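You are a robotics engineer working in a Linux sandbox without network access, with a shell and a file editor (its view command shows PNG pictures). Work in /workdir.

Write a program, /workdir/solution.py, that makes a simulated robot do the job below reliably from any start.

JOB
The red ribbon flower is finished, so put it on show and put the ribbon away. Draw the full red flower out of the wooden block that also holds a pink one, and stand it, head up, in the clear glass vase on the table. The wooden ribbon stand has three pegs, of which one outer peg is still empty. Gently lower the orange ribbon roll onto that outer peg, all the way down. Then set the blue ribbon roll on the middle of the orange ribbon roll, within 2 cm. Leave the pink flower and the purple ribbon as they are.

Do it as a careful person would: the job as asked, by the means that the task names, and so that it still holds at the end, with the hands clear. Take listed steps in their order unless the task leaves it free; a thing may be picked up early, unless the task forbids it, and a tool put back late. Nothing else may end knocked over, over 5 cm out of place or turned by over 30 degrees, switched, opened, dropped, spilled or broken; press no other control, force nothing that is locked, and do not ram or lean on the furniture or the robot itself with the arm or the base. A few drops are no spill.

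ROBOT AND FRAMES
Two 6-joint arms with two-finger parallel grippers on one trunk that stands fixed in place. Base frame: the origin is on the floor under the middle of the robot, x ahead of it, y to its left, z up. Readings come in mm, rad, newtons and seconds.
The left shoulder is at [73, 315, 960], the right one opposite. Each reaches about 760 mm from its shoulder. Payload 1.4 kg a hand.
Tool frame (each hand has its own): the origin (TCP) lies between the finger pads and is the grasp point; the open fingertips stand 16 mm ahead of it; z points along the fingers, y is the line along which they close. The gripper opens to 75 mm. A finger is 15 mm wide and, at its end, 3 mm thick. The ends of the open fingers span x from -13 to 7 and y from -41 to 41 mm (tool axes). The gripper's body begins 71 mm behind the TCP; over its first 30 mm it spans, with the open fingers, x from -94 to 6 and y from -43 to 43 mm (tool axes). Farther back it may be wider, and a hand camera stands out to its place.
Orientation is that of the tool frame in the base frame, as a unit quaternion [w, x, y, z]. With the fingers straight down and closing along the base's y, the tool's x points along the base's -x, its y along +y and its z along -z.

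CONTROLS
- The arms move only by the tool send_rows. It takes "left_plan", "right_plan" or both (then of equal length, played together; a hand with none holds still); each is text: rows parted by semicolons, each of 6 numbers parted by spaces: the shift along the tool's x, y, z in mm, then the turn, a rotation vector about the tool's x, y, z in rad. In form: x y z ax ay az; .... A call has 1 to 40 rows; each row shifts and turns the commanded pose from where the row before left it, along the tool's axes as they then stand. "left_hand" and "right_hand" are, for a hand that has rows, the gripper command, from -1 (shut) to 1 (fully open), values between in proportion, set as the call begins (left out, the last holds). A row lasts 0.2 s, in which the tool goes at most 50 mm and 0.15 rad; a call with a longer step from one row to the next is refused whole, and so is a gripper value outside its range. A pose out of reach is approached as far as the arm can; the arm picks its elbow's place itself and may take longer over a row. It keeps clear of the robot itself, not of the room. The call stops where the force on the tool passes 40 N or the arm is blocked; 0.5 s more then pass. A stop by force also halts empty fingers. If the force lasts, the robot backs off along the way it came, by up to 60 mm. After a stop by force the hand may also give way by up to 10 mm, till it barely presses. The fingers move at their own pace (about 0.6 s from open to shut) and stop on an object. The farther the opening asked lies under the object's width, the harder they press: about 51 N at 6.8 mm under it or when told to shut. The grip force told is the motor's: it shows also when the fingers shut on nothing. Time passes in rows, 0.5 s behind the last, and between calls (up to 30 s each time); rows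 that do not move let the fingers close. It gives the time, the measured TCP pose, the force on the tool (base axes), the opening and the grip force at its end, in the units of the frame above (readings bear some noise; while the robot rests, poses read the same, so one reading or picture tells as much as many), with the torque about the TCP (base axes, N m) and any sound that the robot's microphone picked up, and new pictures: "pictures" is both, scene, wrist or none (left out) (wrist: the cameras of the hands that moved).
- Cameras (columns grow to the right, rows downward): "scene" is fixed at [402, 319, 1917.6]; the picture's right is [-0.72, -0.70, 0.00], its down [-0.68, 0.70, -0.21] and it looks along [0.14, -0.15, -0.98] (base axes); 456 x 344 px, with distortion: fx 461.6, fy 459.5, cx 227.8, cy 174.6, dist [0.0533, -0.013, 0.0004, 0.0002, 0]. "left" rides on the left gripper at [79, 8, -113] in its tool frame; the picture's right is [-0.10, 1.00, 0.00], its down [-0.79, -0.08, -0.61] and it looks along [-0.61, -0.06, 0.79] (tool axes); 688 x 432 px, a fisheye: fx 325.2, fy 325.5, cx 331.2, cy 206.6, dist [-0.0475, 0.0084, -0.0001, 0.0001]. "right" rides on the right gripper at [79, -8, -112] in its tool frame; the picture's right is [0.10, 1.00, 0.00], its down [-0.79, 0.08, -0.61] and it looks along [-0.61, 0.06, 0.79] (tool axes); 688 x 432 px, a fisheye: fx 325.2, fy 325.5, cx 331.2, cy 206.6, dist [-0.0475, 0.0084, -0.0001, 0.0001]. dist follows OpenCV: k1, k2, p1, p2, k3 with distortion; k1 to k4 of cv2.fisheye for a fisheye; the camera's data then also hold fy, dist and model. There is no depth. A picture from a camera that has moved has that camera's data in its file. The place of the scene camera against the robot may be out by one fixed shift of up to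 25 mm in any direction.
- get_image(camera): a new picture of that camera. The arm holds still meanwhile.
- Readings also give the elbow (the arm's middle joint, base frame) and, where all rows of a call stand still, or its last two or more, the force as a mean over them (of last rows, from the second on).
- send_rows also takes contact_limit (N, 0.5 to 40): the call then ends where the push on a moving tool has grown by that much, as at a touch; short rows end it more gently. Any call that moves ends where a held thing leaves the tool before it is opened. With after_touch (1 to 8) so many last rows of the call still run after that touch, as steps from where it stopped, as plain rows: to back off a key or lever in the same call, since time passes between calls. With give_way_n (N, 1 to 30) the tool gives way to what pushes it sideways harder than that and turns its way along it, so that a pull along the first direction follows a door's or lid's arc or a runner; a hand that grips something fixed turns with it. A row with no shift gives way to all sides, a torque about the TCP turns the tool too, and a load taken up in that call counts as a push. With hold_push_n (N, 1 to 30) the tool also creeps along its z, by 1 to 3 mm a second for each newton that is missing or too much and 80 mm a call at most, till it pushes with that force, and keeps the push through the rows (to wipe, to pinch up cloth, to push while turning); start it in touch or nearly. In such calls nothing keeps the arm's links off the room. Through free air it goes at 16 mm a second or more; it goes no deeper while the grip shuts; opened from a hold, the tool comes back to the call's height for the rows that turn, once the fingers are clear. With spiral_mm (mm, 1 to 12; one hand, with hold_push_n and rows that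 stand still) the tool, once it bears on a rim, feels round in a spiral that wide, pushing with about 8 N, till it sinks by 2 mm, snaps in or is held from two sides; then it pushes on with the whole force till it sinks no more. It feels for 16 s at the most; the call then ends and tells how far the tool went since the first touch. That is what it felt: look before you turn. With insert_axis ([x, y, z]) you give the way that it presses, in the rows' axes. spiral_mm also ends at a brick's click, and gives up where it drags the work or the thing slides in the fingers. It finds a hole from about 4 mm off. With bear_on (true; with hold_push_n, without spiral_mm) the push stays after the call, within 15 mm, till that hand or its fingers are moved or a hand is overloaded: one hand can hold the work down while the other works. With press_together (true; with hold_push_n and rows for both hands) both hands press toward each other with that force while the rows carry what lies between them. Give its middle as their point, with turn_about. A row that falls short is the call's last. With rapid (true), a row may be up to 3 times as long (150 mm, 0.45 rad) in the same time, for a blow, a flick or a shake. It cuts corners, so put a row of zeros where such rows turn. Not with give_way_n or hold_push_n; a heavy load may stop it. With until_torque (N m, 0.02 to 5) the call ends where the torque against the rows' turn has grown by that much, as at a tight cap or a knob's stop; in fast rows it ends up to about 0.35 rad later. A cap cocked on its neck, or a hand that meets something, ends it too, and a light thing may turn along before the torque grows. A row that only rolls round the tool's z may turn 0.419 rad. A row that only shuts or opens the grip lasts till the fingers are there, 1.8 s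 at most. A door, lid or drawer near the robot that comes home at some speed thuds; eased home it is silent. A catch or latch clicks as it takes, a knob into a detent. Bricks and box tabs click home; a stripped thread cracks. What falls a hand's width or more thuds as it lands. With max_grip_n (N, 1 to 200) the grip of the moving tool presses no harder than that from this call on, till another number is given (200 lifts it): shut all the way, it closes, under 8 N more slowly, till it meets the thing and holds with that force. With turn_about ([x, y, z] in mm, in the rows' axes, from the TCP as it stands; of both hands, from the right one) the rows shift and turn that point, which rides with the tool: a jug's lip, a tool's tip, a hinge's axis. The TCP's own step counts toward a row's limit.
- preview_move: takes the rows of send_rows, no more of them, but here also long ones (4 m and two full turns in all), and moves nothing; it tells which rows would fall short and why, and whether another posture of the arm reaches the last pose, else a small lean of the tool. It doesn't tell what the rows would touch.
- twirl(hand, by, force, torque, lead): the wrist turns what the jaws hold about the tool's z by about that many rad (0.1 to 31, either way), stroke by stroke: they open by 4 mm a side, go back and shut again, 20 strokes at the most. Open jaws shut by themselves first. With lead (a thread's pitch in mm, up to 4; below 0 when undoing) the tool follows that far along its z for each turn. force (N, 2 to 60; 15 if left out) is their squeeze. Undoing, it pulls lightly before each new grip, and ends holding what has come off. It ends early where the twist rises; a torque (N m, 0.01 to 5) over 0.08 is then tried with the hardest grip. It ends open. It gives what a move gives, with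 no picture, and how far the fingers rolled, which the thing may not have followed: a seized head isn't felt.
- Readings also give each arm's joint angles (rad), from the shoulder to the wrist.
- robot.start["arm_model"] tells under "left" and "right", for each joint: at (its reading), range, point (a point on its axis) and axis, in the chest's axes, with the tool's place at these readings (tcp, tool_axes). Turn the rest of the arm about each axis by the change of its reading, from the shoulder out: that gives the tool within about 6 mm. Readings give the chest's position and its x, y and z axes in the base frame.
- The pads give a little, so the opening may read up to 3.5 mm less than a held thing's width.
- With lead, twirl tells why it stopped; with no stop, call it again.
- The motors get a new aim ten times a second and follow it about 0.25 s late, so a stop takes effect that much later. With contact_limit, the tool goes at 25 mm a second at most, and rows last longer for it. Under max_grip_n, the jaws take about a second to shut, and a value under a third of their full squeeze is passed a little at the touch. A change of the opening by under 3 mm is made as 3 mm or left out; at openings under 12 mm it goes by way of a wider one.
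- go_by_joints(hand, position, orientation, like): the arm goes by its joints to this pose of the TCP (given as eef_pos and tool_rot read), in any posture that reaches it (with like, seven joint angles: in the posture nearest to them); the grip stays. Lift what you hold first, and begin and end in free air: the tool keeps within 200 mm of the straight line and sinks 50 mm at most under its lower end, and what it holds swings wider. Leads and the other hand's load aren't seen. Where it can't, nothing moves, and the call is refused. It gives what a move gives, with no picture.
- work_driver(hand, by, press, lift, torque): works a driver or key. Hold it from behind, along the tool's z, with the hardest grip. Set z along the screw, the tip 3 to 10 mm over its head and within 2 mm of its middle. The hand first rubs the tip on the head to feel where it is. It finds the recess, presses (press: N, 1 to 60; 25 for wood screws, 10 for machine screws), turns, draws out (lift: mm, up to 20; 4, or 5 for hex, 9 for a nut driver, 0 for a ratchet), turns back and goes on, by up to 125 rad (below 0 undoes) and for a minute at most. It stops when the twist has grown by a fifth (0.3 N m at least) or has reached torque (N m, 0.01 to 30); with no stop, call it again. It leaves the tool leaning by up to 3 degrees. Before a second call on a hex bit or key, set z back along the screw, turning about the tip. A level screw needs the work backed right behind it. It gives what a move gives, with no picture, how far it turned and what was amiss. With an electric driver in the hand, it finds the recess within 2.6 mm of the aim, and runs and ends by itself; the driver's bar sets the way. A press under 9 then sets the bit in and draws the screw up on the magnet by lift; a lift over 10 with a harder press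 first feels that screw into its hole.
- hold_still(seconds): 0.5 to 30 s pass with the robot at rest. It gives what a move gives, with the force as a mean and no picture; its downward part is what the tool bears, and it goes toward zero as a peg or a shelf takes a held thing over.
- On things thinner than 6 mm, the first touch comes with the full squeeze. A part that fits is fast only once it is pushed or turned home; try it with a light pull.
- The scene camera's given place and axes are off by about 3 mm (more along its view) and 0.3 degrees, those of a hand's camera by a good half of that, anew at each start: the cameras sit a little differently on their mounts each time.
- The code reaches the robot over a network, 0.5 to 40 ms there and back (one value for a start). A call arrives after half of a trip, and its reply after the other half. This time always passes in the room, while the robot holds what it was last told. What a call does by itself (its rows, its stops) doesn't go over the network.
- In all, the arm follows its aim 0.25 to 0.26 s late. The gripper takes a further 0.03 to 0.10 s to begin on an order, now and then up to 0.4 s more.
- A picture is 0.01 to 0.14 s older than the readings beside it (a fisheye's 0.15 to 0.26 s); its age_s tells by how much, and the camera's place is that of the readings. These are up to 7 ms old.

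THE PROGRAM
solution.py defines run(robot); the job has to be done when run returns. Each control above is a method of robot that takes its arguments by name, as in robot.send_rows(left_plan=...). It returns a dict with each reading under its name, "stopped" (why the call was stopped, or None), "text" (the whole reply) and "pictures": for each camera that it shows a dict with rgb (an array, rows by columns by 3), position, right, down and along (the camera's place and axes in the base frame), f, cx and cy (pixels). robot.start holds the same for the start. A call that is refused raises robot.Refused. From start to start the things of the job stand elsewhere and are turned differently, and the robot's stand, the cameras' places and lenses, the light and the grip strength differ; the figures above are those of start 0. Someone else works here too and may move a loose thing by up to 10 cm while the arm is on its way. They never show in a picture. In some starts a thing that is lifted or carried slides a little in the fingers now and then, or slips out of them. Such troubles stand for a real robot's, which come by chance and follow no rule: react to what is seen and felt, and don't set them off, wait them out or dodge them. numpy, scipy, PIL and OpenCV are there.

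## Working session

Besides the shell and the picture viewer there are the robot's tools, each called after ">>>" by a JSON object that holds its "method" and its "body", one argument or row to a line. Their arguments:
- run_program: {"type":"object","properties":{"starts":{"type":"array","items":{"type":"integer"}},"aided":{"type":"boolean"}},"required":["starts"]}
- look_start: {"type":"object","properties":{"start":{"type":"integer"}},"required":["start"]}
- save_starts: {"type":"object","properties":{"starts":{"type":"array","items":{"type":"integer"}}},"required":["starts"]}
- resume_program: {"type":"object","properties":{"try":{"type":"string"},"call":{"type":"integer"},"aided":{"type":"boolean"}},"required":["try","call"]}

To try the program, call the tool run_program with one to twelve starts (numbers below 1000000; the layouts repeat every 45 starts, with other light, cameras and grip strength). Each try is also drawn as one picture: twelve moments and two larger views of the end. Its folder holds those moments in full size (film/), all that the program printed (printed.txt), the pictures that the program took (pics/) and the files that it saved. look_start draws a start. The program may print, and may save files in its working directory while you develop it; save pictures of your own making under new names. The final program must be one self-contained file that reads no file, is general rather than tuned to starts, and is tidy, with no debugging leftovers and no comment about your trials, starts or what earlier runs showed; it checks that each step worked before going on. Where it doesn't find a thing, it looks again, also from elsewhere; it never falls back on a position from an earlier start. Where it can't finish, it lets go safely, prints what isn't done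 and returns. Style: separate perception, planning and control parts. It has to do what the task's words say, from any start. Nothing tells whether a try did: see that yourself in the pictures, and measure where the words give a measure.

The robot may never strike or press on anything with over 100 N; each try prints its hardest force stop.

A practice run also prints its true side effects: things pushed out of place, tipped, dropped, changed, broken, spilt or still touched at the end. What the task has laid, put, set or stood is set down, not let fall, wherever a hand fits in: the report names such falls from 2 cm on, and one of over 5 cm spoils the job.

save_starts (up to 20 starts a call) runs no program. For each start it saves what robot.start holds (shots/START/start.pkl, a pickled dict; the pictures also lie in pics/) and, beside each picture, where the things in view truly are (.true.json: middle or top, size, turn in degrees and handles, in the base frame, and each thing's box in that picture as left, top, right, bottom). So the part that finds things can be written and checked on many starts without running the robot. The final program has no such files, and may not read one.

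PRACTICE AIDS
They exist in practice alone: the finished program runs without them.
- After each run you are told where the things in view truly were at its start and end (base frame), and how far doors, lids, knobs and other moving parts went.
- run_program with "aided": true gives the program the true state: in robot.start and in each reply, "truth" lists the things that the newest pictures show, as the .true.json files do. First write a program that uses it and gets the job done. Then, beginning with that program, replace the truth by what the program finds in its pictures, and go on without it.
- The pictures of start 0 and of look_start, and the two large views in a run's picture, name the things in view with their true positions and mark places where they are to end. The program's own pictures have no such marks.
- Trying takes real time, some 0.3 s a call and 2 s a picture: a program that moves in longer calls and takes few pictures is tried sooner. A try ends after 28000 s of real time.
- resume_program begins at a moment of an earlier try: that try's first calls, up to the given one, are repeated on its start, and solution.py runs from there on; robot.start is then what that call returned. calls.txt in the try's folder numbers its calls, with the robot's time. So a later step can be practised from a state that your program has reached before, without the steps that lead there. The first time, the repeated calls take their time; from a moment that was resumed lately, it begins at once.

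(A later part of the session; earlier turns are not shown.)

View /workdir/view/a.png

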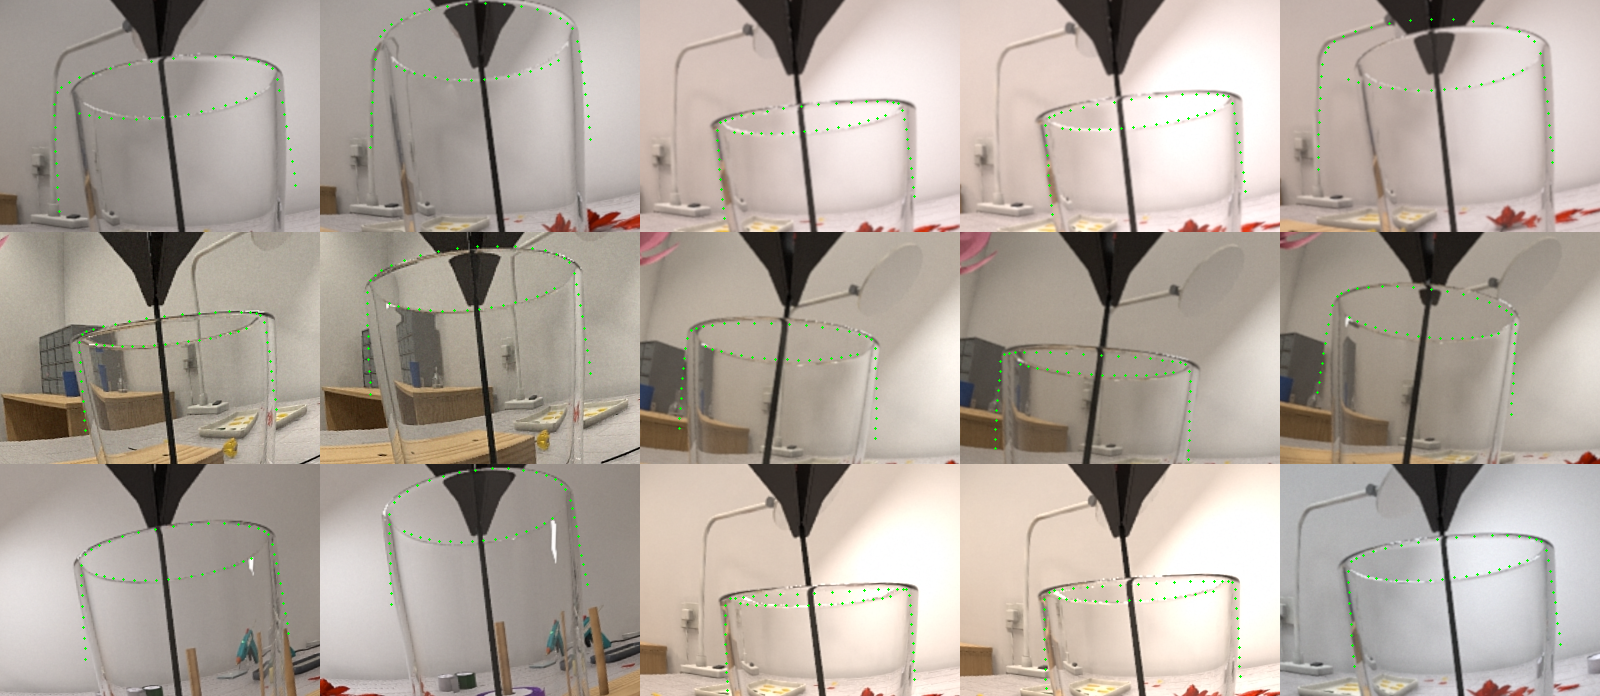

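```bash
cd /workdir; wc -l src/*; cat src/00_head.py src/10_view.py src/12_search.py
```

```text
   90 src/00_head.py
  100 src/10_view.py
  135 src/12_search.py
  191 src/14_outline.py
  203 src/20_plan.py
  116 src/22_tasks.py
   95 src/30_control.py
  426 src/40_job.py
 1356 total
"""Stand the red flower in the vase, then thread the orange and the blue roll on the free outer peg.

Lengths are in mm and poses in the robot's base frame.  Four parts follow:
perception (pictures to poses), planning (poses to paths that keep clear),
control (paths to rows) and the job, which checks each step before the next.
"""
from collections import namedtuple
from functools import cached_property
from itertools import product

import cv2
import numpy as np
from scipy.ndimage import map_coordinates
from scipy.optimize import least_squares
from scipy.spatial.transform import Rotation

# The sizes of the things of the job.
TABLE_Z = 760.0
STAND_HALF = np.array([129.6, 42.2])
STAND_HEIGHT = 16.2
BEVEL = 3.0
PEG_PITCH = 85.0
PEG_RADIUS = 3.75
PEG_TOP = 94.7
BLOCK_HALF = np.array([110.0, 40.0])
BLOCK_HEIGHT = 50.0
HOLE_PITCH = 75.0
ROLL_HEIGHT = 25.0
HOLE_RADIUS = 5.8
VASE_RADIUS = 36.2
VASE_HEIGHT = 130.0
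FOOT_HEIGHT = 11.0
STEM_LENGTH = 168.0
HEAD_RADIUS = 45.0
HEAD_HEIGHT = 50.0

# A roll's radius and height; the arc in degrees that its loose end covers, and how far that stands off at last;
# its core's outline as a Fourier series; and the mix of R, G and B in which its ribbon is darkest.
Roll = namedtuple("Roll", "radius height end_arc end_gap core mix")
ROLLS = {
    "orange": Roll(26.55, 24.5, 140, 8.5, [(21.5, 0), (1.07, -1.2), (0.69, 2.8), (0.37, -0.4), (0.19, 2.4), (0.15, -1.6)],
                   (-0.3, 1, 0)),
    "blue": Roll(28.3, 24.2, 70, 3.5, [(20.5, 0), (0.21, 1.7)], (1, 0, -0.3)),
}

UP = np.array([0.0, 0.0, 1.0])

Pose = namedtuple("Pose", "at axes")


class Trouble(Exception):
    """A step cannot be finished."""


def unit(vector):
    return vector / np.linalg.norm(vector, axis=-1, keepdims=True)


def turn(vector):
    """The rotation matrix of a rotation vector."""
    return Rotation.from_rotvec(vector).as_matrix()


def turn_vector(matrix):
    return Rotation.from_matrix(matrix).as_rotvec()


def relative(pose, frame):
    """The pose as it lies in this frame."""
    return Pose((pose.at - frame.at) @ frame.axes, frame.axes.T @ pose.axes)


def carried(pose, frame):
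    """The pose that is given in this frame."""
    return Pose(frame.at + frame.axes @ pose.at, frame.axes @ pose.axes)


def heading(angle):
    """Level unit vectors at these angles from the x axis."""
    return np.stack([np.cos(angle), np.sin(angle), np.zeros_like(angle)], -1)


def at_height(point, z):
    return np.array([point[0], point[1], z], float)


def level_distance(a, b):
    return float(np.hypot(a[0] - b[0], a[1] - b[1]))


# ----------------------------------------------------------------------------
# Perception: cameras and colours
# ----------------------------------------------------------------------------

# Hue and its half width in degrees, then the saturations at which a colour sets in and is full.
COLOURS = {
    "red": (2, 22, 0.35, 0.65),
    "orange": (3, 24, 0.20, 0.45),
    "blue": (215, 25, 0.20, 0.45),
    "purple": (280, 32, 0.20, 0.45),
    "pink": (335, 20, 0.15, 0.30),
    "wood": (33, 18, 0.14, 0.28),
}


def ramp(value, low, high):
    return np.clip((value - low) / (high - low), 0, 1)


class View:
    """A picture, white-balanced, with its camera."""

    def __init__(self, picture):
        left, _, right = np.linalg.svd(np.column_stack([picture[k] for k in ("right", "down", "along")]))
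        self.axes = left @ right
        self.origin = np.array(picture["position"], float)
        self.focal = np.array([picture["f"], picture.get("fy", picture["f"])])
        self.centre = np.array([picture["cx"], picture["cy"]])
        self.dist = np.array(picture["dist"], float)
        self.fisheye = picture["model"] == "fisheye"
        self.rgb = self._balanced(picture["rgb"].astype(np.float32))
        self._images = {}

    @staticmethod
    def _balanced(rgb):
        pixels = rgb[::3, ::3].reshape(-1, 3)
        bright = pixels[pixels.mean(1) > np.percentile(pixels.mean(1), 55)]
        grey = np.median(bright, 0)
        for _ in range(2):
            ratio = bright / grey
            plain = np.ptp(ratio, axis=1) < 0.12 * ratio.max(1)
            if plain.any():
                grey = np.median(bright[plain], 0)
        return (rgb / np.maximum(grey, 1) * 0.7).astype(np.float32)

    @cached_property
    def hsv(self):
        return cv2.cvtColor(cv2.GaussianBlur(self.rgb, (0, 0), 0.6), cv2.COLOR_RGB2HSV)

    @cached_property
    def grey(self):
        return self.rgb.mean(2)

    def mixed(self, mix):
        """The weighted sum of the red, green and blue channels."""
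        if mix not in self._images:
            self._images[mix] = self.rgb @ np.float32(mix)
        return self._images[mix]

    def colour(self, name):
        """How much each pixel has this colour, from 0 to 1."""
        if name not in self._images:
            hue, saturation, value = self.hsv.transpose(2, 0, 1)
            if name == "white":
                share = ramp(saturation, 0.45, 0.2) * ramp(value, 0.2, 0.35)
            else:
                middle, width, faint, full = COLOURS[name]
                off = np.abs((hue - middle + 180) % 360 - 180)
                share = ramp(off, width, 0.6 * width) * ramp(saturation, faint, full) * ramp(value, 0.06, 0.14)
            self._images[name] = share.astype(np.float32)
        return self._images[name]

    def project(self, points):
        local = (points - self.origin) @ self.axes
        across = np.maximum(np.hypot(local[..., 0], local[..., 1]), 1e-9)
        if self.fisheye:
            angle = np.arctan2(across, local[..., 2])
            radius = angle * np.polyval(np.r_[self.dist[::-1], 1], angle ** 2)
        else:
            slope = np.minimum(across / np.maximum(local[..., 2], 1e-6), 1.5)
            radius = slope * np.polyval([self.dist[1], self.dist[0], 1], slope ** 2)
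        return local[..., :2] * (radius / across)[..., None] * self.focal + self.centre

    def inside(self, pixels, margin=2):
        rows, columns = self.rgb.shape[:2]
        good = np.all((pixels >= margin) & (pixels <= np.array([columns, rows]) - 1 - margin), -1)
        if self.fisheye:
            good &= np.linalg.norm((pixels - self.centre) / self.focal, axis=-1) < 1.03
        return good

    def sample(self, image, points, outside=0.0):
        """The values of an image where these points in space appear."""
        pixels = self.project(points)
        return np.where(self.inside(pixels), read_pixels(image, pixels), outside)


def read_pixels(image, pixels):
    return map_coordinates(image, [pixels[..., 1], pixels[..., 0]], order=1, mode="nearest")


# ----------------------------------------------------------------------------
# Perception: finding things on level planes
# ----------------------------------------------------------------------------

WORKSPACE = (np.array([560.0, 40.0]), np.array([340.0, 620.0]))
CELL = 2.0


class Plane:
    """A level patch at some height, onto which a view's images are laid."""

    def __init__(self, view, height, near=None, span=None):
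        middle, half = WORKSPACE if near is None else (near[:2], (span, span))
        x, y = (np.arange(m - h, m + h, CELL) for m, h in zip(middle, half))
        self.points = np.stack([*np.meshgrid(x, y, indexing="ij"), np.full((len(x), len(y)), TABLE_Z + height)], -1)
        self.pixels = view.project(self.points)
        self.seen = view.inside(self.pixels).astype(np.float32)

    def lay(self, image):
        return read_pixels(image, self.pixels) * self.seen

    def within(self, point, distance):
        return np.hypot(*(self.points[..., :2] - point[:2]).transpose(2, 0, 1)) < distance

    def best(self, score):
        """The point of the highest score, on the table, and that score."""
        cell = np.unravel_index(np.argmax(score), score.shape)
        return at_height(self.points[cell], TABLE_Z), float(score[cell])


def stencil_grid(reach):
    steps = np.arange(-int(reach / CELL) - 1, int(reach / CELL) + 2) * CELL
    return np.meshgrid(steps, steps, indexing="ij")


def mean_under(image, stencil):
    return cv2.filter2D(image, -1, (stencil / stencil.sum()).astype(np.float32), borderType=cv2.BORDER_CONSTANT)


def ring_mean(image, inner, outer):
    radius = np.hypot(*stencil_grid(outer))
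    return mean_under(image, (radius >= inner) & (radius <= outer))


def find_roll(view, name, height=ROLL_HEIGHT, near=None, span=None):
    """Where a ring of this colour lies round a white core, or None."""
    plane = Plane(view, height, near, span)
    colour, white = plane.lay(view.colour(name)), plane.lay(view.colour("white"))
    ring = np.minimum(ring_mean(colour, 21, 28), 0.6) / 0.6
    core = ring_mean(white, 8, 17) * (1 - ring_mean(colour, 0, 17))
    grey = plane.lay(view.grey)
    hole = ramp(1 - ring_mean(grey, 0, 4) / np.maximum(ring_mean(grey, 9, 16), 0.1), 0.03, 0.3)
    at, score = plane.best(ring * core ** 2 * hole * (1 - ring_mean(colour, 40, 48)))
    return at if score > 0.25 else None


def find_head(view, name, near=None, span=None):
    """The place on the table under a flower's head of this colour, or None."""
    plane = Plane(view, FOOT_HEIGHT + STEM_LENGTH + HEAD_HEIGHT / 2, near, span)
    colour = plane.lay(view.colour(name))
    at, score = plane.best(ring_mean(colour, 8, 38) - 0.5 * ring_mean(colour, 50, 62))
    return at if score > 0.3 else None


def find_board(view, image, half, height, near, span):
    """The pose of the rectangle, with its middle within span of near, that the image fills best, or None."""
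    plane = Plane(view, height, near, span + half[0] + 30)
    filled = plane.lay(image)
    layers = np.dstack([filled, plane.seen - filled, plane.within(near, span)]).astype(np.float32)
    middle = (np.array(filled.shape[::-1]) - 1) / 2
    inner, outer = (tuple(np.int32(size[::-1] / CELL) * 2 + 1) for size in (half, half + 18))
    found = []
    for degrees in range(0, 180, 3):
        spin = cv2.getRotationMatrix2D(tuple(middle), degrees, 1)
        spun = cv2.warpAffine(layers, spin, filled.shape[::-1], flags=cv2.INTER_LINEAR | cv2.WARP_INVERSE_MAP)
        under, round_it = (cv2.boxFilter(spun, -1, size, normalize=False) for size in (inner, outer))
        border = (round_it - under)[..., 0] / (np.prod(outer) - np.prod(inner))
        score = (under[..., 0] - 0.3 * under[..., 1]) / np.prod(inner) - 0.5 * border - (spun[..., 2] < 0.5)
        _, best, _, cell = cv2.minMaxLoc(score)
        found.append((best, degrees, spin @ [*cell, 1]))
    score, degrees, cell = max(found, key=lambda each: each[0])
    if score < 0.25:
        return None
    return Pose(at_height(plane.points[0, 0, :2] + cell[::-1] * CELL, TABLE_Z), turn(UP * np.radians(degrees)))


def find_vase(view, near=None, span=None):
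    """Where the thin dark ring of the vase's rim shows, or None."""
    plane = Plane(view, VASE_HEIGHT, near, span)
    if not plane.seen[1:].any():
        return None
    cell_pixels = np.median(np.linalg.norm(np.diff(plane.pixels, axis=0), axis=-1)[plane.seen[1:] > 0])
    grey = plane.lay(cv2.GaussianBlur(view.grey, (0, 0), max(0.5 * cell_pixels, 0.3)))
    plain = plane.lay(view.colour("white"))

    def shifted(image, offset):
        move = np.float32([[1, 0, -offset[1] / CELL], [0, 1, -offset[0] / CELL]])
        return cv2.warpAffine(image, move, image.shape[::-1])

    score, ways = 0, heading(np.linspace(0, 2 * np.pi, 32, endpoint=False))
    for way in ways:
        beside = np.minimum(shifted(grey, way * (VASE_RADIUS - 5)), shifted(grey, way * (VASE_RADIUS + 5)))
        darker = 1 - shifted(grey, way * VASE_RADIUS) / np.maximum(beside, 0.1)
        score = score + ramp(darker, 0, 0.15) * shifted(plain, way * (VASE_RADIUS - 6))
    at, score = plane.best(score / len(ways))
    return at if score > 0.45 else None


def find_stand(view, purple):
    """The stand under the purple roll; its x axis points from the free outer peg to that roll."""
    roll = view.project(purple + UP * (STAND_HEIGHT + ROLL_HEIGHT / 2))
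    rim = view.project(purple + UP * (STAND_HEIGHT + ROLL_HEIGHT / 2) + view.axes[:, 0] * 32)
    wood = cv2.circle(view.colour("wood").copy(), np.int32(roll), int(np.linalg.norm(rim - roll)), 1, -1)
    stand = find_board(view, wood, STAND_HALF, STAND_HEIGHT / 2, purple, PEG_PITCH + 20)
    if stand is not None and stand.axes[:, 0] @ (purple - stand.at) < 0:
        stand = Pose(stand.at, turn(UP * np.pi) @ stand.axes)
    return stand


def survey(view):
    """All things of the job as the scene camera shows them; those not seen are left out."""
    found = {name: find_roll(view, name) for name in ("orange", "blue")}
    found["vase"], found["pink"] = find_vase(view), find_head(view, "pink")
    found["purple"] = find_roll(view, "purple", STAND_HEIGHT + ROLL_HEIGHT)
    if found["purple"] is not None:
        found["stand"] = find_stand(view, found["purple"])
    if found["pink"] is not None:
        heads = cv2.dilate(np.maximum(view.colour("pink"), view.colour("red")), np.ones((3, 3)))
        wood = np.maximum(view.colour("wood"), 0.3 * heads)
        found["block"] = block = find_board(view, wood, BLOCK_HALF, BLOCK_HEIGHT / 2, found["pink"], BLOCK_HALF[0])
        if block is not None:
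            found["red"] = find_head(view, "red", 2 * block.at - found["pink"], 130)
    return {name: place for name, place in found.items() if place is not None}
```

```bash
cd /workdir; cat src/14_outline.py src/20_plan.py
```

```text
# ----------------------------------------------------------------------------
# Perception: fitting outlines in the hand's pictures
# ----------------------------------------------------------------------------

# Points of an edge in a thing's own frame, with the edge's direction and the way from its dark
# side to its light side; the mix of R, G and B that shows it, the dark side's colour, and how far
# in mm the real edge may stray from this ideal one.
Edge = namedtuple("Edge", "points along outward mix colour stray")
Fit = namedtuple("Fit", "at axes support")
GREY, WOOD_ON_GREY, DARK_WOOD = (0.3, 0.4, 0.3), (-0.9, 0, 1), (-0.3, 0, 1)


def straight_edge(start, end, outward, count, *looks):
    points = start + np.linspace(0.05, 0.95, count)[:, None] * (end - start)
    return Edge(points, np.tile(unit(end - start), (count, 1)), np.tile(outward, (count, 1)), *looks)


def round_edge(middle, radius, angles, outward, *looks):
    ways = heading(angles)
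    return Edge(middle + ways * np.reshape(radius, (-1, 1)), np.cross(UP, ways), ways * outward, *looks)


def cylinder_edges(eye, foot, radius, height, counts, *looks):
    """The outline of an upright cylinder as seen from the eye: both sides, the top and the bottom."""
    towards = np.arctan2(*(eye - foot)[1::-1])
    graze = np.arccos(min(radius / max(level_distance(eye, foot), 1e-6), 1))
    edges = [straight_edge(foot + way * radius, foot + way * radius + UP * height, way, counts[0], *looks)
             for way in heading(towards + np.array([-graze, graze]))]
    spread = (np.arange(counts[1]) + 0.5) / counts[1] * 1.8 - 0.9
    for z, far_side in ((height, eye[2] > foot[2] + height), (0, eye[2] < foot[2])):
        angles = towards + (np.pi + spread * (np.pi - graze) if far_side else spread * graze)
        arc = round_edge(foot + UP * z, radius, angles, 1, *looks)
        edges.append(arc._replace(outward=arc.outward + UP * (1 if z else -1)))
    return edges


def box_edges(eye, half, height, *looks):
    """The four rounded edges that outline a box which is seen from above."""
    edges = []
    for axis in (0, 1):
        for side in (-1, 1):
            way, along = np.eye(3)[axis] * side, np.eye(3)[1 - axis] * half[1 - axis]
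            facing = eye @ way > half[axis]
            middle = way * (half[axis] - BEVEL) + UP * (BEVEL if facing else height - BEVEL)
            outward = unit(np.cross(along, middle - eye))
            outward *= np.sign(outward @ (way + UP * (-1 if facing else 1)))
            middle = middle + BEVEL * outward
            edges.append(straight_edge(middle - along, middle + along, outward, int(half[1 - axis] / 2), *looks))
    return edges


def block_outline(eye):
    edges = box_edges(eye, BLOCK_HALF, BLOCK_HEIGHT, WOOD_ON_GREY, "wood", 0.2)
    corners = np.array([[x, y, 0] for x in (-1, 1) for y in (-1, 1)]) * np.r_[BLOCK_HALF - BEVEL, 0]
    left = unit(np.cross(UP, -eye))
    for way in (left, -left):
        corner = max(corners, key=lambda each: unit((each - eye) * [1, 1, 0]) @ way) + BEVEL * way
        edges.append(straight_edge(corner, corner + UP * BLOCK_HEIGHT, way, 15, WOOD_ON_GREY, "wood", 0.2))
    return edges


def rim_outline(eye):
    """The vase's frame lies in the middle of its rim."""
    angles = np.linspace(0, 2 * np.pi, 60, endpoint=False)
    return [round_edge(np.zeros(3), VASE_RADIUS + way, angles, way, GREY, None, 0.3) for way in (-1, 1)]


def stand_outline(eye, rolls_on_peg=0):
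    edges = box_edges(eye, STAND_HALF, STAND_HEIGHT, WOOD_ON_GREY, "wood", 0.15)
    for place, rolls in ((-1, rolls_on_peg), (0, 0), (1, 1)):
        foot = np.array([place * PEG_PITCH, 0, STAND_HEIGHT + rolls * ROLL_HEIGHT])
        *sides, top, bottom = cylinder_edges(eye, foot, PEG_RADIUS, PEG_TOP - foot[2], (22, 3),
                                             DARK_WOOD, "wood", 0.1)
        edges += sides + [top._replace(mix=WOOD_ON_GREY)] + ([] if rolls else [bottom])
    return edges


def roll_outline(eye, name):
    """The roll's frame lies in the middle of its underside."""
    roll = ROLLS[name]
    edges = []
    for edge in cylinder_edges(eye, np.zeros(3), roll.radius, roll.height, (12, 30), roll.mix, name, 0.15):
        ways = unit(edge.points * [1, 1, 0])
        angles = np.degrees(np.arctan2(ways[:, 1], ways[:, 0]))
        bulge = np.interp(angles, (0, roll.end_arc), (0.7, roll.end_gap), left=0, right=0)
        edges.append(edge._replace(points=edge.points + ways * bulge[:, None], stray=edge.stray + 0.4 * bulge))
    top = UP * roll.height
    if (eye - top)[2] > 0.06 * np.linalg.norm(eye - top):
        angles = np.linspace(0, 2 * np.pi, 48, endpoint=False)
        radius = sum(size * np.cos(k * angles + phase) for k, (size, phase) in enumerate(roll.core))
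        core = round_edge(top, radius, angles, -1, roll.mix, None, 0.15)
        edges.append(core._replace(along=unit(np.roll(core.points, -1, 0) - np.roll(core.points, 1, 0))))
        edges.append(round_edge(top, HOLE_RADIUS, angles[::2], 1, GREY, None, 0.15))
    return edges


def trace_edge(view, pose, edge, reach):
    """For each point of the edge: where it is found in the picture, the normal there, and whether it is."""
    points = pose.at + edge.points @ pose.axes.T
    pixels = view.project(points)
    along = unit(view.project(points + 0.2 * edge.along @ pose.axes.T) - pixels + 1e-9)
    normal = along[:, ::-1] * [1, -1]
    outward = view.project(points + 0.2 * edge.outward @ pose.axes.T) - pixels
    normal *= np.sign((normal * outward).sum(1))[:, None]
    steps = np.arange(-reach - 2, reach + 2.01, 0.25 if reach < 4 else 0.5)
    line = pixels[:, None] + steps[:, None] * normal[:, None]
    values = sum(read_pixels(view.mixed(edge.mix), line + k * along[:, None]) for k in (-1, 0, 1)) / 3
    gap = int(round(1 / (steps[1] - steps[0])))
    rise = slope = values[:, 3 * gap:-gap] - values[:, gap:-3 * gap]
    offsets = steps[2 * gap:-2 * gap]
    if edge.colour:
        colour = read_pixels(view.colour(edge.colour), line)
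        rise = rise * colour[:, :-4 * gap] * (1 - 0.5 * colour[:, 4 * gap:])
    best = np.argmax(rise * np.exp(-0.5 * (offsets / reach) ** 2), 1)
    close = np.abs(offsets - offsets[best][:, None]) < 2
    weights = np.maximum(slope - 0.6 * np.where(close, slope, 0).max(1)[:, None], 0) * close
    shift = weights @ offsets / np.maximum(weights.sum(1), 1e-9)
    visible = view.inside(pixels, 4)
    found = visible & (rise[np.arange(len(best)), best] > 0.02) & (np.abs(shift) < reach - 0.3)
    return pixels + normal * shift[:, None], normal, found, visible


def fit_outline(view, guess, outline, reaches, slack):
    """Move a thing from its guessed pose till its outline lies on the picture's edges.

    slack tells how far the guess may be out: in mm, in lean and in its turn about the upright.
    """
    pose, state = Pose(guess.at, guess.axes), np.zeros(6)
    doubt = np.array([slack[0]] * 3 + [slack[1], slack[1], slack[2]])

    def moved(by):
        return Pose(guess.at + by[:3], turn(by[3:]) @ guess.axes)

    for reach in reaches:
        edges = outline((view.origin - pose.at) @ pose.axes)
        traces = [trace_edge(view, pose, edge, reach) for edge in edges]
        targets, normals, found, visible = (np.concatenate(part) for part in zip(*traces))
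        points = np.concatenate([edge.points for edge in edges])
        stray = np.concatenate([np.zeros(len(edge.points)) + edge.stray for edge in edges])
        stray = np.hypot(0.2, stray * view.focal[0] / np.linalg.norm(pose.at - view.origin))

        def misses(by):
            at, axes = moved(by)
            return ((view.project(at + points @ axes.T) - targets) * normals).sum(1)

        for width in (reach / 2, reach / 4, reach / 8, reach / 8):
            miss = misses(state)
            slopes = np.stack([misses(state + step) - miss for step in np.diag(doubt) * 1e-3], 1) * 1e3
            weights = found / (stray ** 2 + (miss / np.maximum(width / stray, 1)) ** 2) / 4
            normal_matrix = slopes.T @ (slopes * weights[:, None]) + np.eye(6)
            state = state - doubt * np.linalg.solve(normal_matrix, slopes.T @ (weights * miss) + state / doubt)
        pose = moved(state)
    agree = found & (np.abs(misses(state)) < np.minimum(2 * stray, 2))
    return Fit(*pose, agree.sum() / max(visible.sum(), 60))


def fit_roll(view, name, guess, turns, slack):
    """The roll's pose; which way its loose end points is tried at these turns from the guess."""
    def outline(eye):
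        return roll_outline(eye, name)

    fits = [fit_outline(view, Pose(guess.at, guess.axes @ turn(UP * by)), outline, (12, 7, 4, 3), (*slack, 0.1))
            for by in turns]
    return fit_outline(view, max(fits, key=lambda fit: fit.support), outline, (3, 2.5), (*slack, 0.1))


def fit_near(view, guess, outline, spread):
    """The pose of an upright thing that may lie so many mm from the guess."""
    shifts = [np.zeros(3), *(heading(np.arange(6) * np.pi / 3) * spread)][:7 if spread else 1]
    fits = [fit_outline(view, Pose(guess.at + shift, guess.axes), outline, (24, 16, 10, 6, 4, 2.5), (12, 0.04, 0.08))
            for shift in shifts]
    return fit_outline(view, max(fits, key=lambda fit: fit.support), outline, (4, 2.5, 2.5), (12, 0.04, 0.08))


def find_stem(view, low, high, span):
    """The two points, each moved sideways by up to span onto a thin dark line; None if there is no such line."""
    aside, offsets = unit(np.cross(high - low, low - view.origin)), np.arange(-span, span, 0.25)
    shares = np.linspace(0, 1, 50)[:, None]
    strip = (low + shares * (high - low))[:, None] + offsets[:, None] * aside
    left, middle, right = (view.sample(view.grey, strip + by * aside) for by in (-3, 0, 3))
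    seen = (left > 0) & (right > 0)
    dark = seen * ramp(1 - middle / np.maximum(np.minimum(left, right), 0.05), 0, 0.9)
    ends = np.stack(np.meshgrid(*[np.arange(len(offsets))] * 2), -1).reshape(-1, 2)
    cells = np.rint(ends[:, 0] + shares * (ends[:, 1] - ends[:, 0])).astype(int)
    score = np.take_along_axis(dark, cells, 1).sum(0) / max(seen.any(1).sum(), 15)
    if score.max() < 0.3:
        return None
    moves = offsets[ends[score > 0.95 * score.max()]].mean(0)
    return low + moves[0] * aside, high + moves[1] * aside


# ----------------------------------------------------------------------------
# Planning: the arms' reach, the room round them, and paths
# ----------------------------------------------------------------------------

SHOULDERS = {"left": np.array([60.0, 300.0, 960.0]), "right": np.array([60.0, -300.0, 960.0])}
SHOULDER_AHEAD, UPPER_ARM, FOREARM, FOREARM_BEND, WRIST_LINK = 20.0, 264.0, 252.2, 0.240, 74.0
LONGEST_SPAN = 509.0
WRIST_IN_TOOL = np.array([-44.0, 0.0, -166.4])
JOINT_LOW = np.array([-1.9, -0.9, -1.53, -1.53, -1.53, -2.05])
JOINT_HIGH = np.array([1.9, 2.05, 1.2, 1.53, 1.53, 2.05])
FULL_OPENING = 75.0

# Balls that fill the gripper: x, y, z in the tool's frame and the radius.  A finger's y counts from its pad.
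FINGER_BALLS = np.array([[-2, 2, 6, 10], [-11, 5, -20, 18], [-14, 11, -52, 20], [-45, 10, -55, 20], [-76, 10, -64, 20]], float)
HAND_BALLS = np.array([[-44, 0, -88, 50], [-44, 0, -135, 31], [-44, 0, -166, 34], [10, 0, -115, 16], [45, 0, -115, 16],
                       [79, 0, -115, 23]], float)
NO_LOAD = np.zeros((0, 4))

# An upright prism: a rectangle with its corners rounded by radius, between two heights over the table.
Prism = namedtuple("Prism", "pose half radius low high")


def tool_axes(azimuth, tilt):
    """The tool with its fingers closing level, leaning by tilt from straight down towards the azimuth."""
    ahead = heading(azimuth)
    z, y = np.sin(tilt) * ahead - np.cos(tilt) * UP, np.cross(UP, ahead)
    return np.stack([np.cross(y, z), y, z], -1)


def bearing(side, point):
    return np.arctan2(*(point - SHOULDERS[side])[1::-1])


def peg_foot(stand, place=-1):
    return stand.at + stand.axes @ [place * PEG_PITCH, 0, STAND_HEIGHT]


def obstacles(things, without=()):
    """The prisms that the things take up."""
    def post(at, radius, low, high):
        return Prism(Pose(at, np.eye(3)), np.zeros(2), radius, low, high)

    prisms, head = [], FOOT_HEIGHT + STEM_LENGTH
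    for name, place in things.items():
        if name in without:
            continue
        if name == "stand":
            prisms.append(Prism(place, STAND_HALF, 0, 0, STAND_HEIGHT))
            prisms += [post(peg_foot(place, k), PEG_RADIUS, 0, PEG_TOP) for k in (0, 1)]
            prisms += [] if "peg" in without else [post(peg_foot(place), PEG_RADIUS, 0, PEG_TOP)]
        elif name == "block":
            prisms.append(Prism(place, BLOCK_HALF, 0, 0, BLOCK_HEIGHT))
        elif name == "vase":
            prisms.append(post(place, VASE_RADIUS + 2, 0, VASE_HEIGHT))
        elif name in ("red", "pink"):
            prisms += [post(place, 5, 0, head), post(place, 0.7 * HEAD_RADIUS, head, head + HEAD_HEIGHT),
                       post(place, HEAD_RADIUS, head + 0.4 * HEAD_HEIGHT, head + HEAD_HEIGHT)]
        else:
            prisms.append(post(place, 33, 0, ROLL_HEIGHT + (STAND_HEIGHT if name == "purple" else 0)))
    return prisms


def solve_arm(side, poses):
    """For each pose: the joint angles, the elbow, the wrist's pitch joint, and how far the arm could still stretch."""
    wrist = poses.at + poses.axes @ WRIST_IN_TOOL - SHOULDERS[side]
    yaw = np.arctan2(wrist[:, 1], wrist[:, 0])
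    out = heading(yaw)
    x, y, z = (np.einsum("nij,nj->ni", np.stack([out, np.cross(UP, out), out * 0 + UP], 1), poses.axes[..., k])
               for k in range(3))
    pitch = np.arctan2(-z[:, 2], z[:, 0])
    ahead = np.hypot(wrist[:, 0], wrist[:, 1]) - SHOULDER_AHEAD - WRIST_LINK * np.cos(pitch)
    rise = wrist[:, 2] + WRIST_LINK * np.sin(pitch)
    span = np.hypot(ahead, rise)

    def corner(a, b, opposite):
        return np.arccos(np.clip((a * a + b * b - opposite * opposite) / (2 * a * b), -1, 1))

    shoulder = np.pi / 2 - np.arctan2(rise, ahead) - corner(UPPER_ARM, span, FOREARM)
    elbow = np.pi / 2 + FOREARM_BEND - corner(UPPER_ARM, FOREARM, span)
    angles = np.column_stack([yaw, shoulder, elbow, pitch - shoulder - elbow, np.arcsin(np.clip(z[:, 1], -1, 1)),
                              np.arctan2(x[:, 1], y[:, 1])])

    def in_room(ahead, rise):
        return SHOULDERS[side] + out * (SHOULDER_AHEAD + ahead)[:, None] + UP * rise[:, None]

    return (angles, in_room(UPPER_ARM * np.sin(shoulder), UPPER_ARM * np.cos(shoulder)), in_room(ahead, rise),
            LONGEST_SPAN - span)


def room(side, poses, prisms, opening=FULL_OPENING, load=NO_LOAD):
    """For each pose: the least gap between the arm and the things, and the leeway that its joints have left, in mm."""
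    angles, elbow, wrist, stretch = solve_arm(side, poses)
    leeway = np.minimum(np.minimum(angles - JOINT_LOW, JOINT_HIGH - angles).min(1) * 200, stretch * 1.5)
    fingers = FINGER_BALLS + [0, opening / 2, 0, 0]
    balls = np.vstack([fingers, fingers * [1, -1, 1, 1], load, HAND_BALLS])
    centres = poses.at[:, None] + balls[:, :3] @ poses.axes.transpose(0, 2, 1)
    forearm = wrist[:, None] + np.linspace(0, 0.6, 5)[:, None] * (elbow - wrist)[:, None]
    centres = np.hstack([centres, (centres[:, -4:-3] + wrist[:, None]) / 2, forearm])
    radii = np.r_[balls[:, 3], [34, 35, 31, 31, 31, 31]]
    may_go_low = 22.0 * (np.arange(len(radii)) < len(balls) - len(HAND_BALLS))
    gaps = centres[..., 2] - radii - TABLE_Z + may_go_low
    trunk = np.hypot(np.maximum(centres[..., 0] - 115, 0), np.maximum(centres[..., 2] - 960, 0)) - radii
    gaps[:, :len(balls)] = np.minimum(gaps, trunk)[:, :len(balls)]
    for pose, half, radius, low, high in prisms:
        aside = np.linalg.norm(np.maximum(np.abs((centres - pose.at) @ pose.axes[:, :2]) - half, 0), axis=-1) - radius
        above = np.abs(centres[..., 2] - TABLE_Z - (low + high) / 2) - (high - low) / 2
        outside = np.hypot(np.maximum(aside, 0), np.maximum(above, 0)) + np.minimum(np.maximum(aside, above), 0)
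        gaps = np.minimum(gaps, outside - radii + may_go_low * (high <= STAND_HEIGHT))
    return gaps.min(1), leeway


def station(point, azimuth, tilt, back=0.0, up=0.0, swerve=0.0):
    """The tool's pose so far back from the point and above it; with a swerve, it comes in on a curve."""
    return Pose(point - heading(azimuth - 2 * swerve) * back + UP * up, tool_axes(azimuth + swerve, tilt))


def best_azimuth(side, point, tilt, stations, prisms, opening=FULL_OPENING, load=NO_LOAD, dislike=None):
    """The merit and the azimuth from which the tool has most room at all these stations."""
    direct = bearing(side, point)
    azimuths = direct + np.radians(np.arange(-111, 112, 3))
    least = np.min([room(side, station(point, azimuths, tilt, *each), prisms, opening, load) for each in stations], (0, 1))
    merit = 30 * np.tanh(least / 30) + np.minimum(least, 0) - 2 * (azimuths - direct) ** 2
    if dislike is not None:
        merit -= dislike(azimuths)
    return merit.max(), azimuths[np.argmax(merit)]


def spaced(poses_at, step):
    """A path, without its first pose, cut into pieces no longer than step."""
    at, axes = poses_at(np.linspace(0, 1, 9)[:, None])
    shifts = np.linalg.norm(np.diff(at, axis=0), axis=1)
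    turns = np.linalg.norm(turn_vector(axes[:-1].transpose(0, 2, 1) @ axes[1:]), axis=1)
    count = int(8 * max(shifts.max() / step, turns.max() / (0.0025 * step + 0.02))) + 1
    return poses_at(np.arange(1, count + 1)[:, None] / count)


def straight(start, goal, step):
    by = turn_vector(start.axes.T @ goal.axes)
    return spaced(lambda share: Pose(start.at + (goal.at - start.at) * share, start.axes @ turn(by * share)), step)


def to_polar(side, pose):
    """The wrist's bearing and distance from the shoulder and its height, and the tool's axes against the arm's plane."""
    wrist = pose.at + pose.axes @ WRIST_IN_TOOL
    yaw = bearing(side, wrist)
    return np.array([yaw, level_distance(wrist, SHOULDERS[side]), wrist[2]]), turn(-UP * yaw) @ pose.axes


def from_polar(side, wrist, axes):
    axes = turn(UP * wrist[..., :1]) @ axes
    at = at_height(SHOULDERS[side], 0) + heading(wrist[..., 0]) * wrist[..., 1:2] + UP * wrist[..., 2:]
    return Pose(at - axes @ WRIST_IN_TOOL, axes)


def sweep(side, start, goal, step):
    """The path on which the wrist describes an arc about the shoulder."""
    (first, first_axes), (last, last_axes) = to_polar(side, start), to_polar(side, goal)
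    by = turn_vector(first_axes.T @ last_axes)
    return spaced(lambda share: from_polar(side, first + (last - first) * share, first_axes @ turn(by * share)), step)


def first_safe(options):
    """The first option whose risk, which it begins with, is nil; else the one with the least."""
    best = (np.inf,)
    for option in options:
        if option[0] < best[0]:
            best = option
        if best[0] == 0:
            break
    return best


def route(side, start, goal, prisms, step, opening=FULL_OPENING, load=NO_LOAD):
    """The lowest path from start to goal that keeps well clear of the things: up, across and down."""
    ends = Pose(np.array([start.at, goal.at]), np.array([start.axes, goal.axes]))
    end_gaps, end_leeway = room(side, ends, prisms, opening, load)

    def risk(a, b):
        path = sweep(side, a, b, 12)
        gaps, leeway = room(side, path, prisms, opening, load)
        wanted = np.minimum((end_gaps - 2 + 0.25 * np.linalg.norm(path.at[:, None] - ends.at, axis=-1)).min(1), 35)
        return max(0, (wanted - gaps - 2 * np.minimum(gaps - min(end_gaps.min(), 3), 0)).max(),
                   3 * (min(end_leeway.min() - 2, 8) - leeway.min()))

    def above(end, z):
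        if z <= end.at[2]:
            return 0, end
        wrist, axes = to_polar(side, end)
        vias = (from_polar(side, wrist + [yaw, out, z - end.at[2] - 150 * tip], turn([0, -tip, 0]) @ axes)
                for tip, out, yaw in product((0, 0.35, 0.7), (0, -30, 30, -60, -110, -160), (0, -0.15, 0.15)))
        return first_safe((risk(end, via), via) for via in vias)

    def across(z):
        (going_up, first), (coming_down, last) = above(start, z), above(goal, z)
        return max(going_up, risk(first, last), coming_down), first, last

    least, first, last = first_safe(across(z) for z in (0, 850, 900, 950, 1000, 1050, 1100, 1150, 1200))
    if least > 45:
        raise Trouble("there is no free way for the arm")
    legs = [sweep(side, a, b, step) for a, b in ((start, first), (first, last), (last, goal)) if a is not b]
    return Pose(*(np.concatenate(part) for part in zip(*legs)))
```

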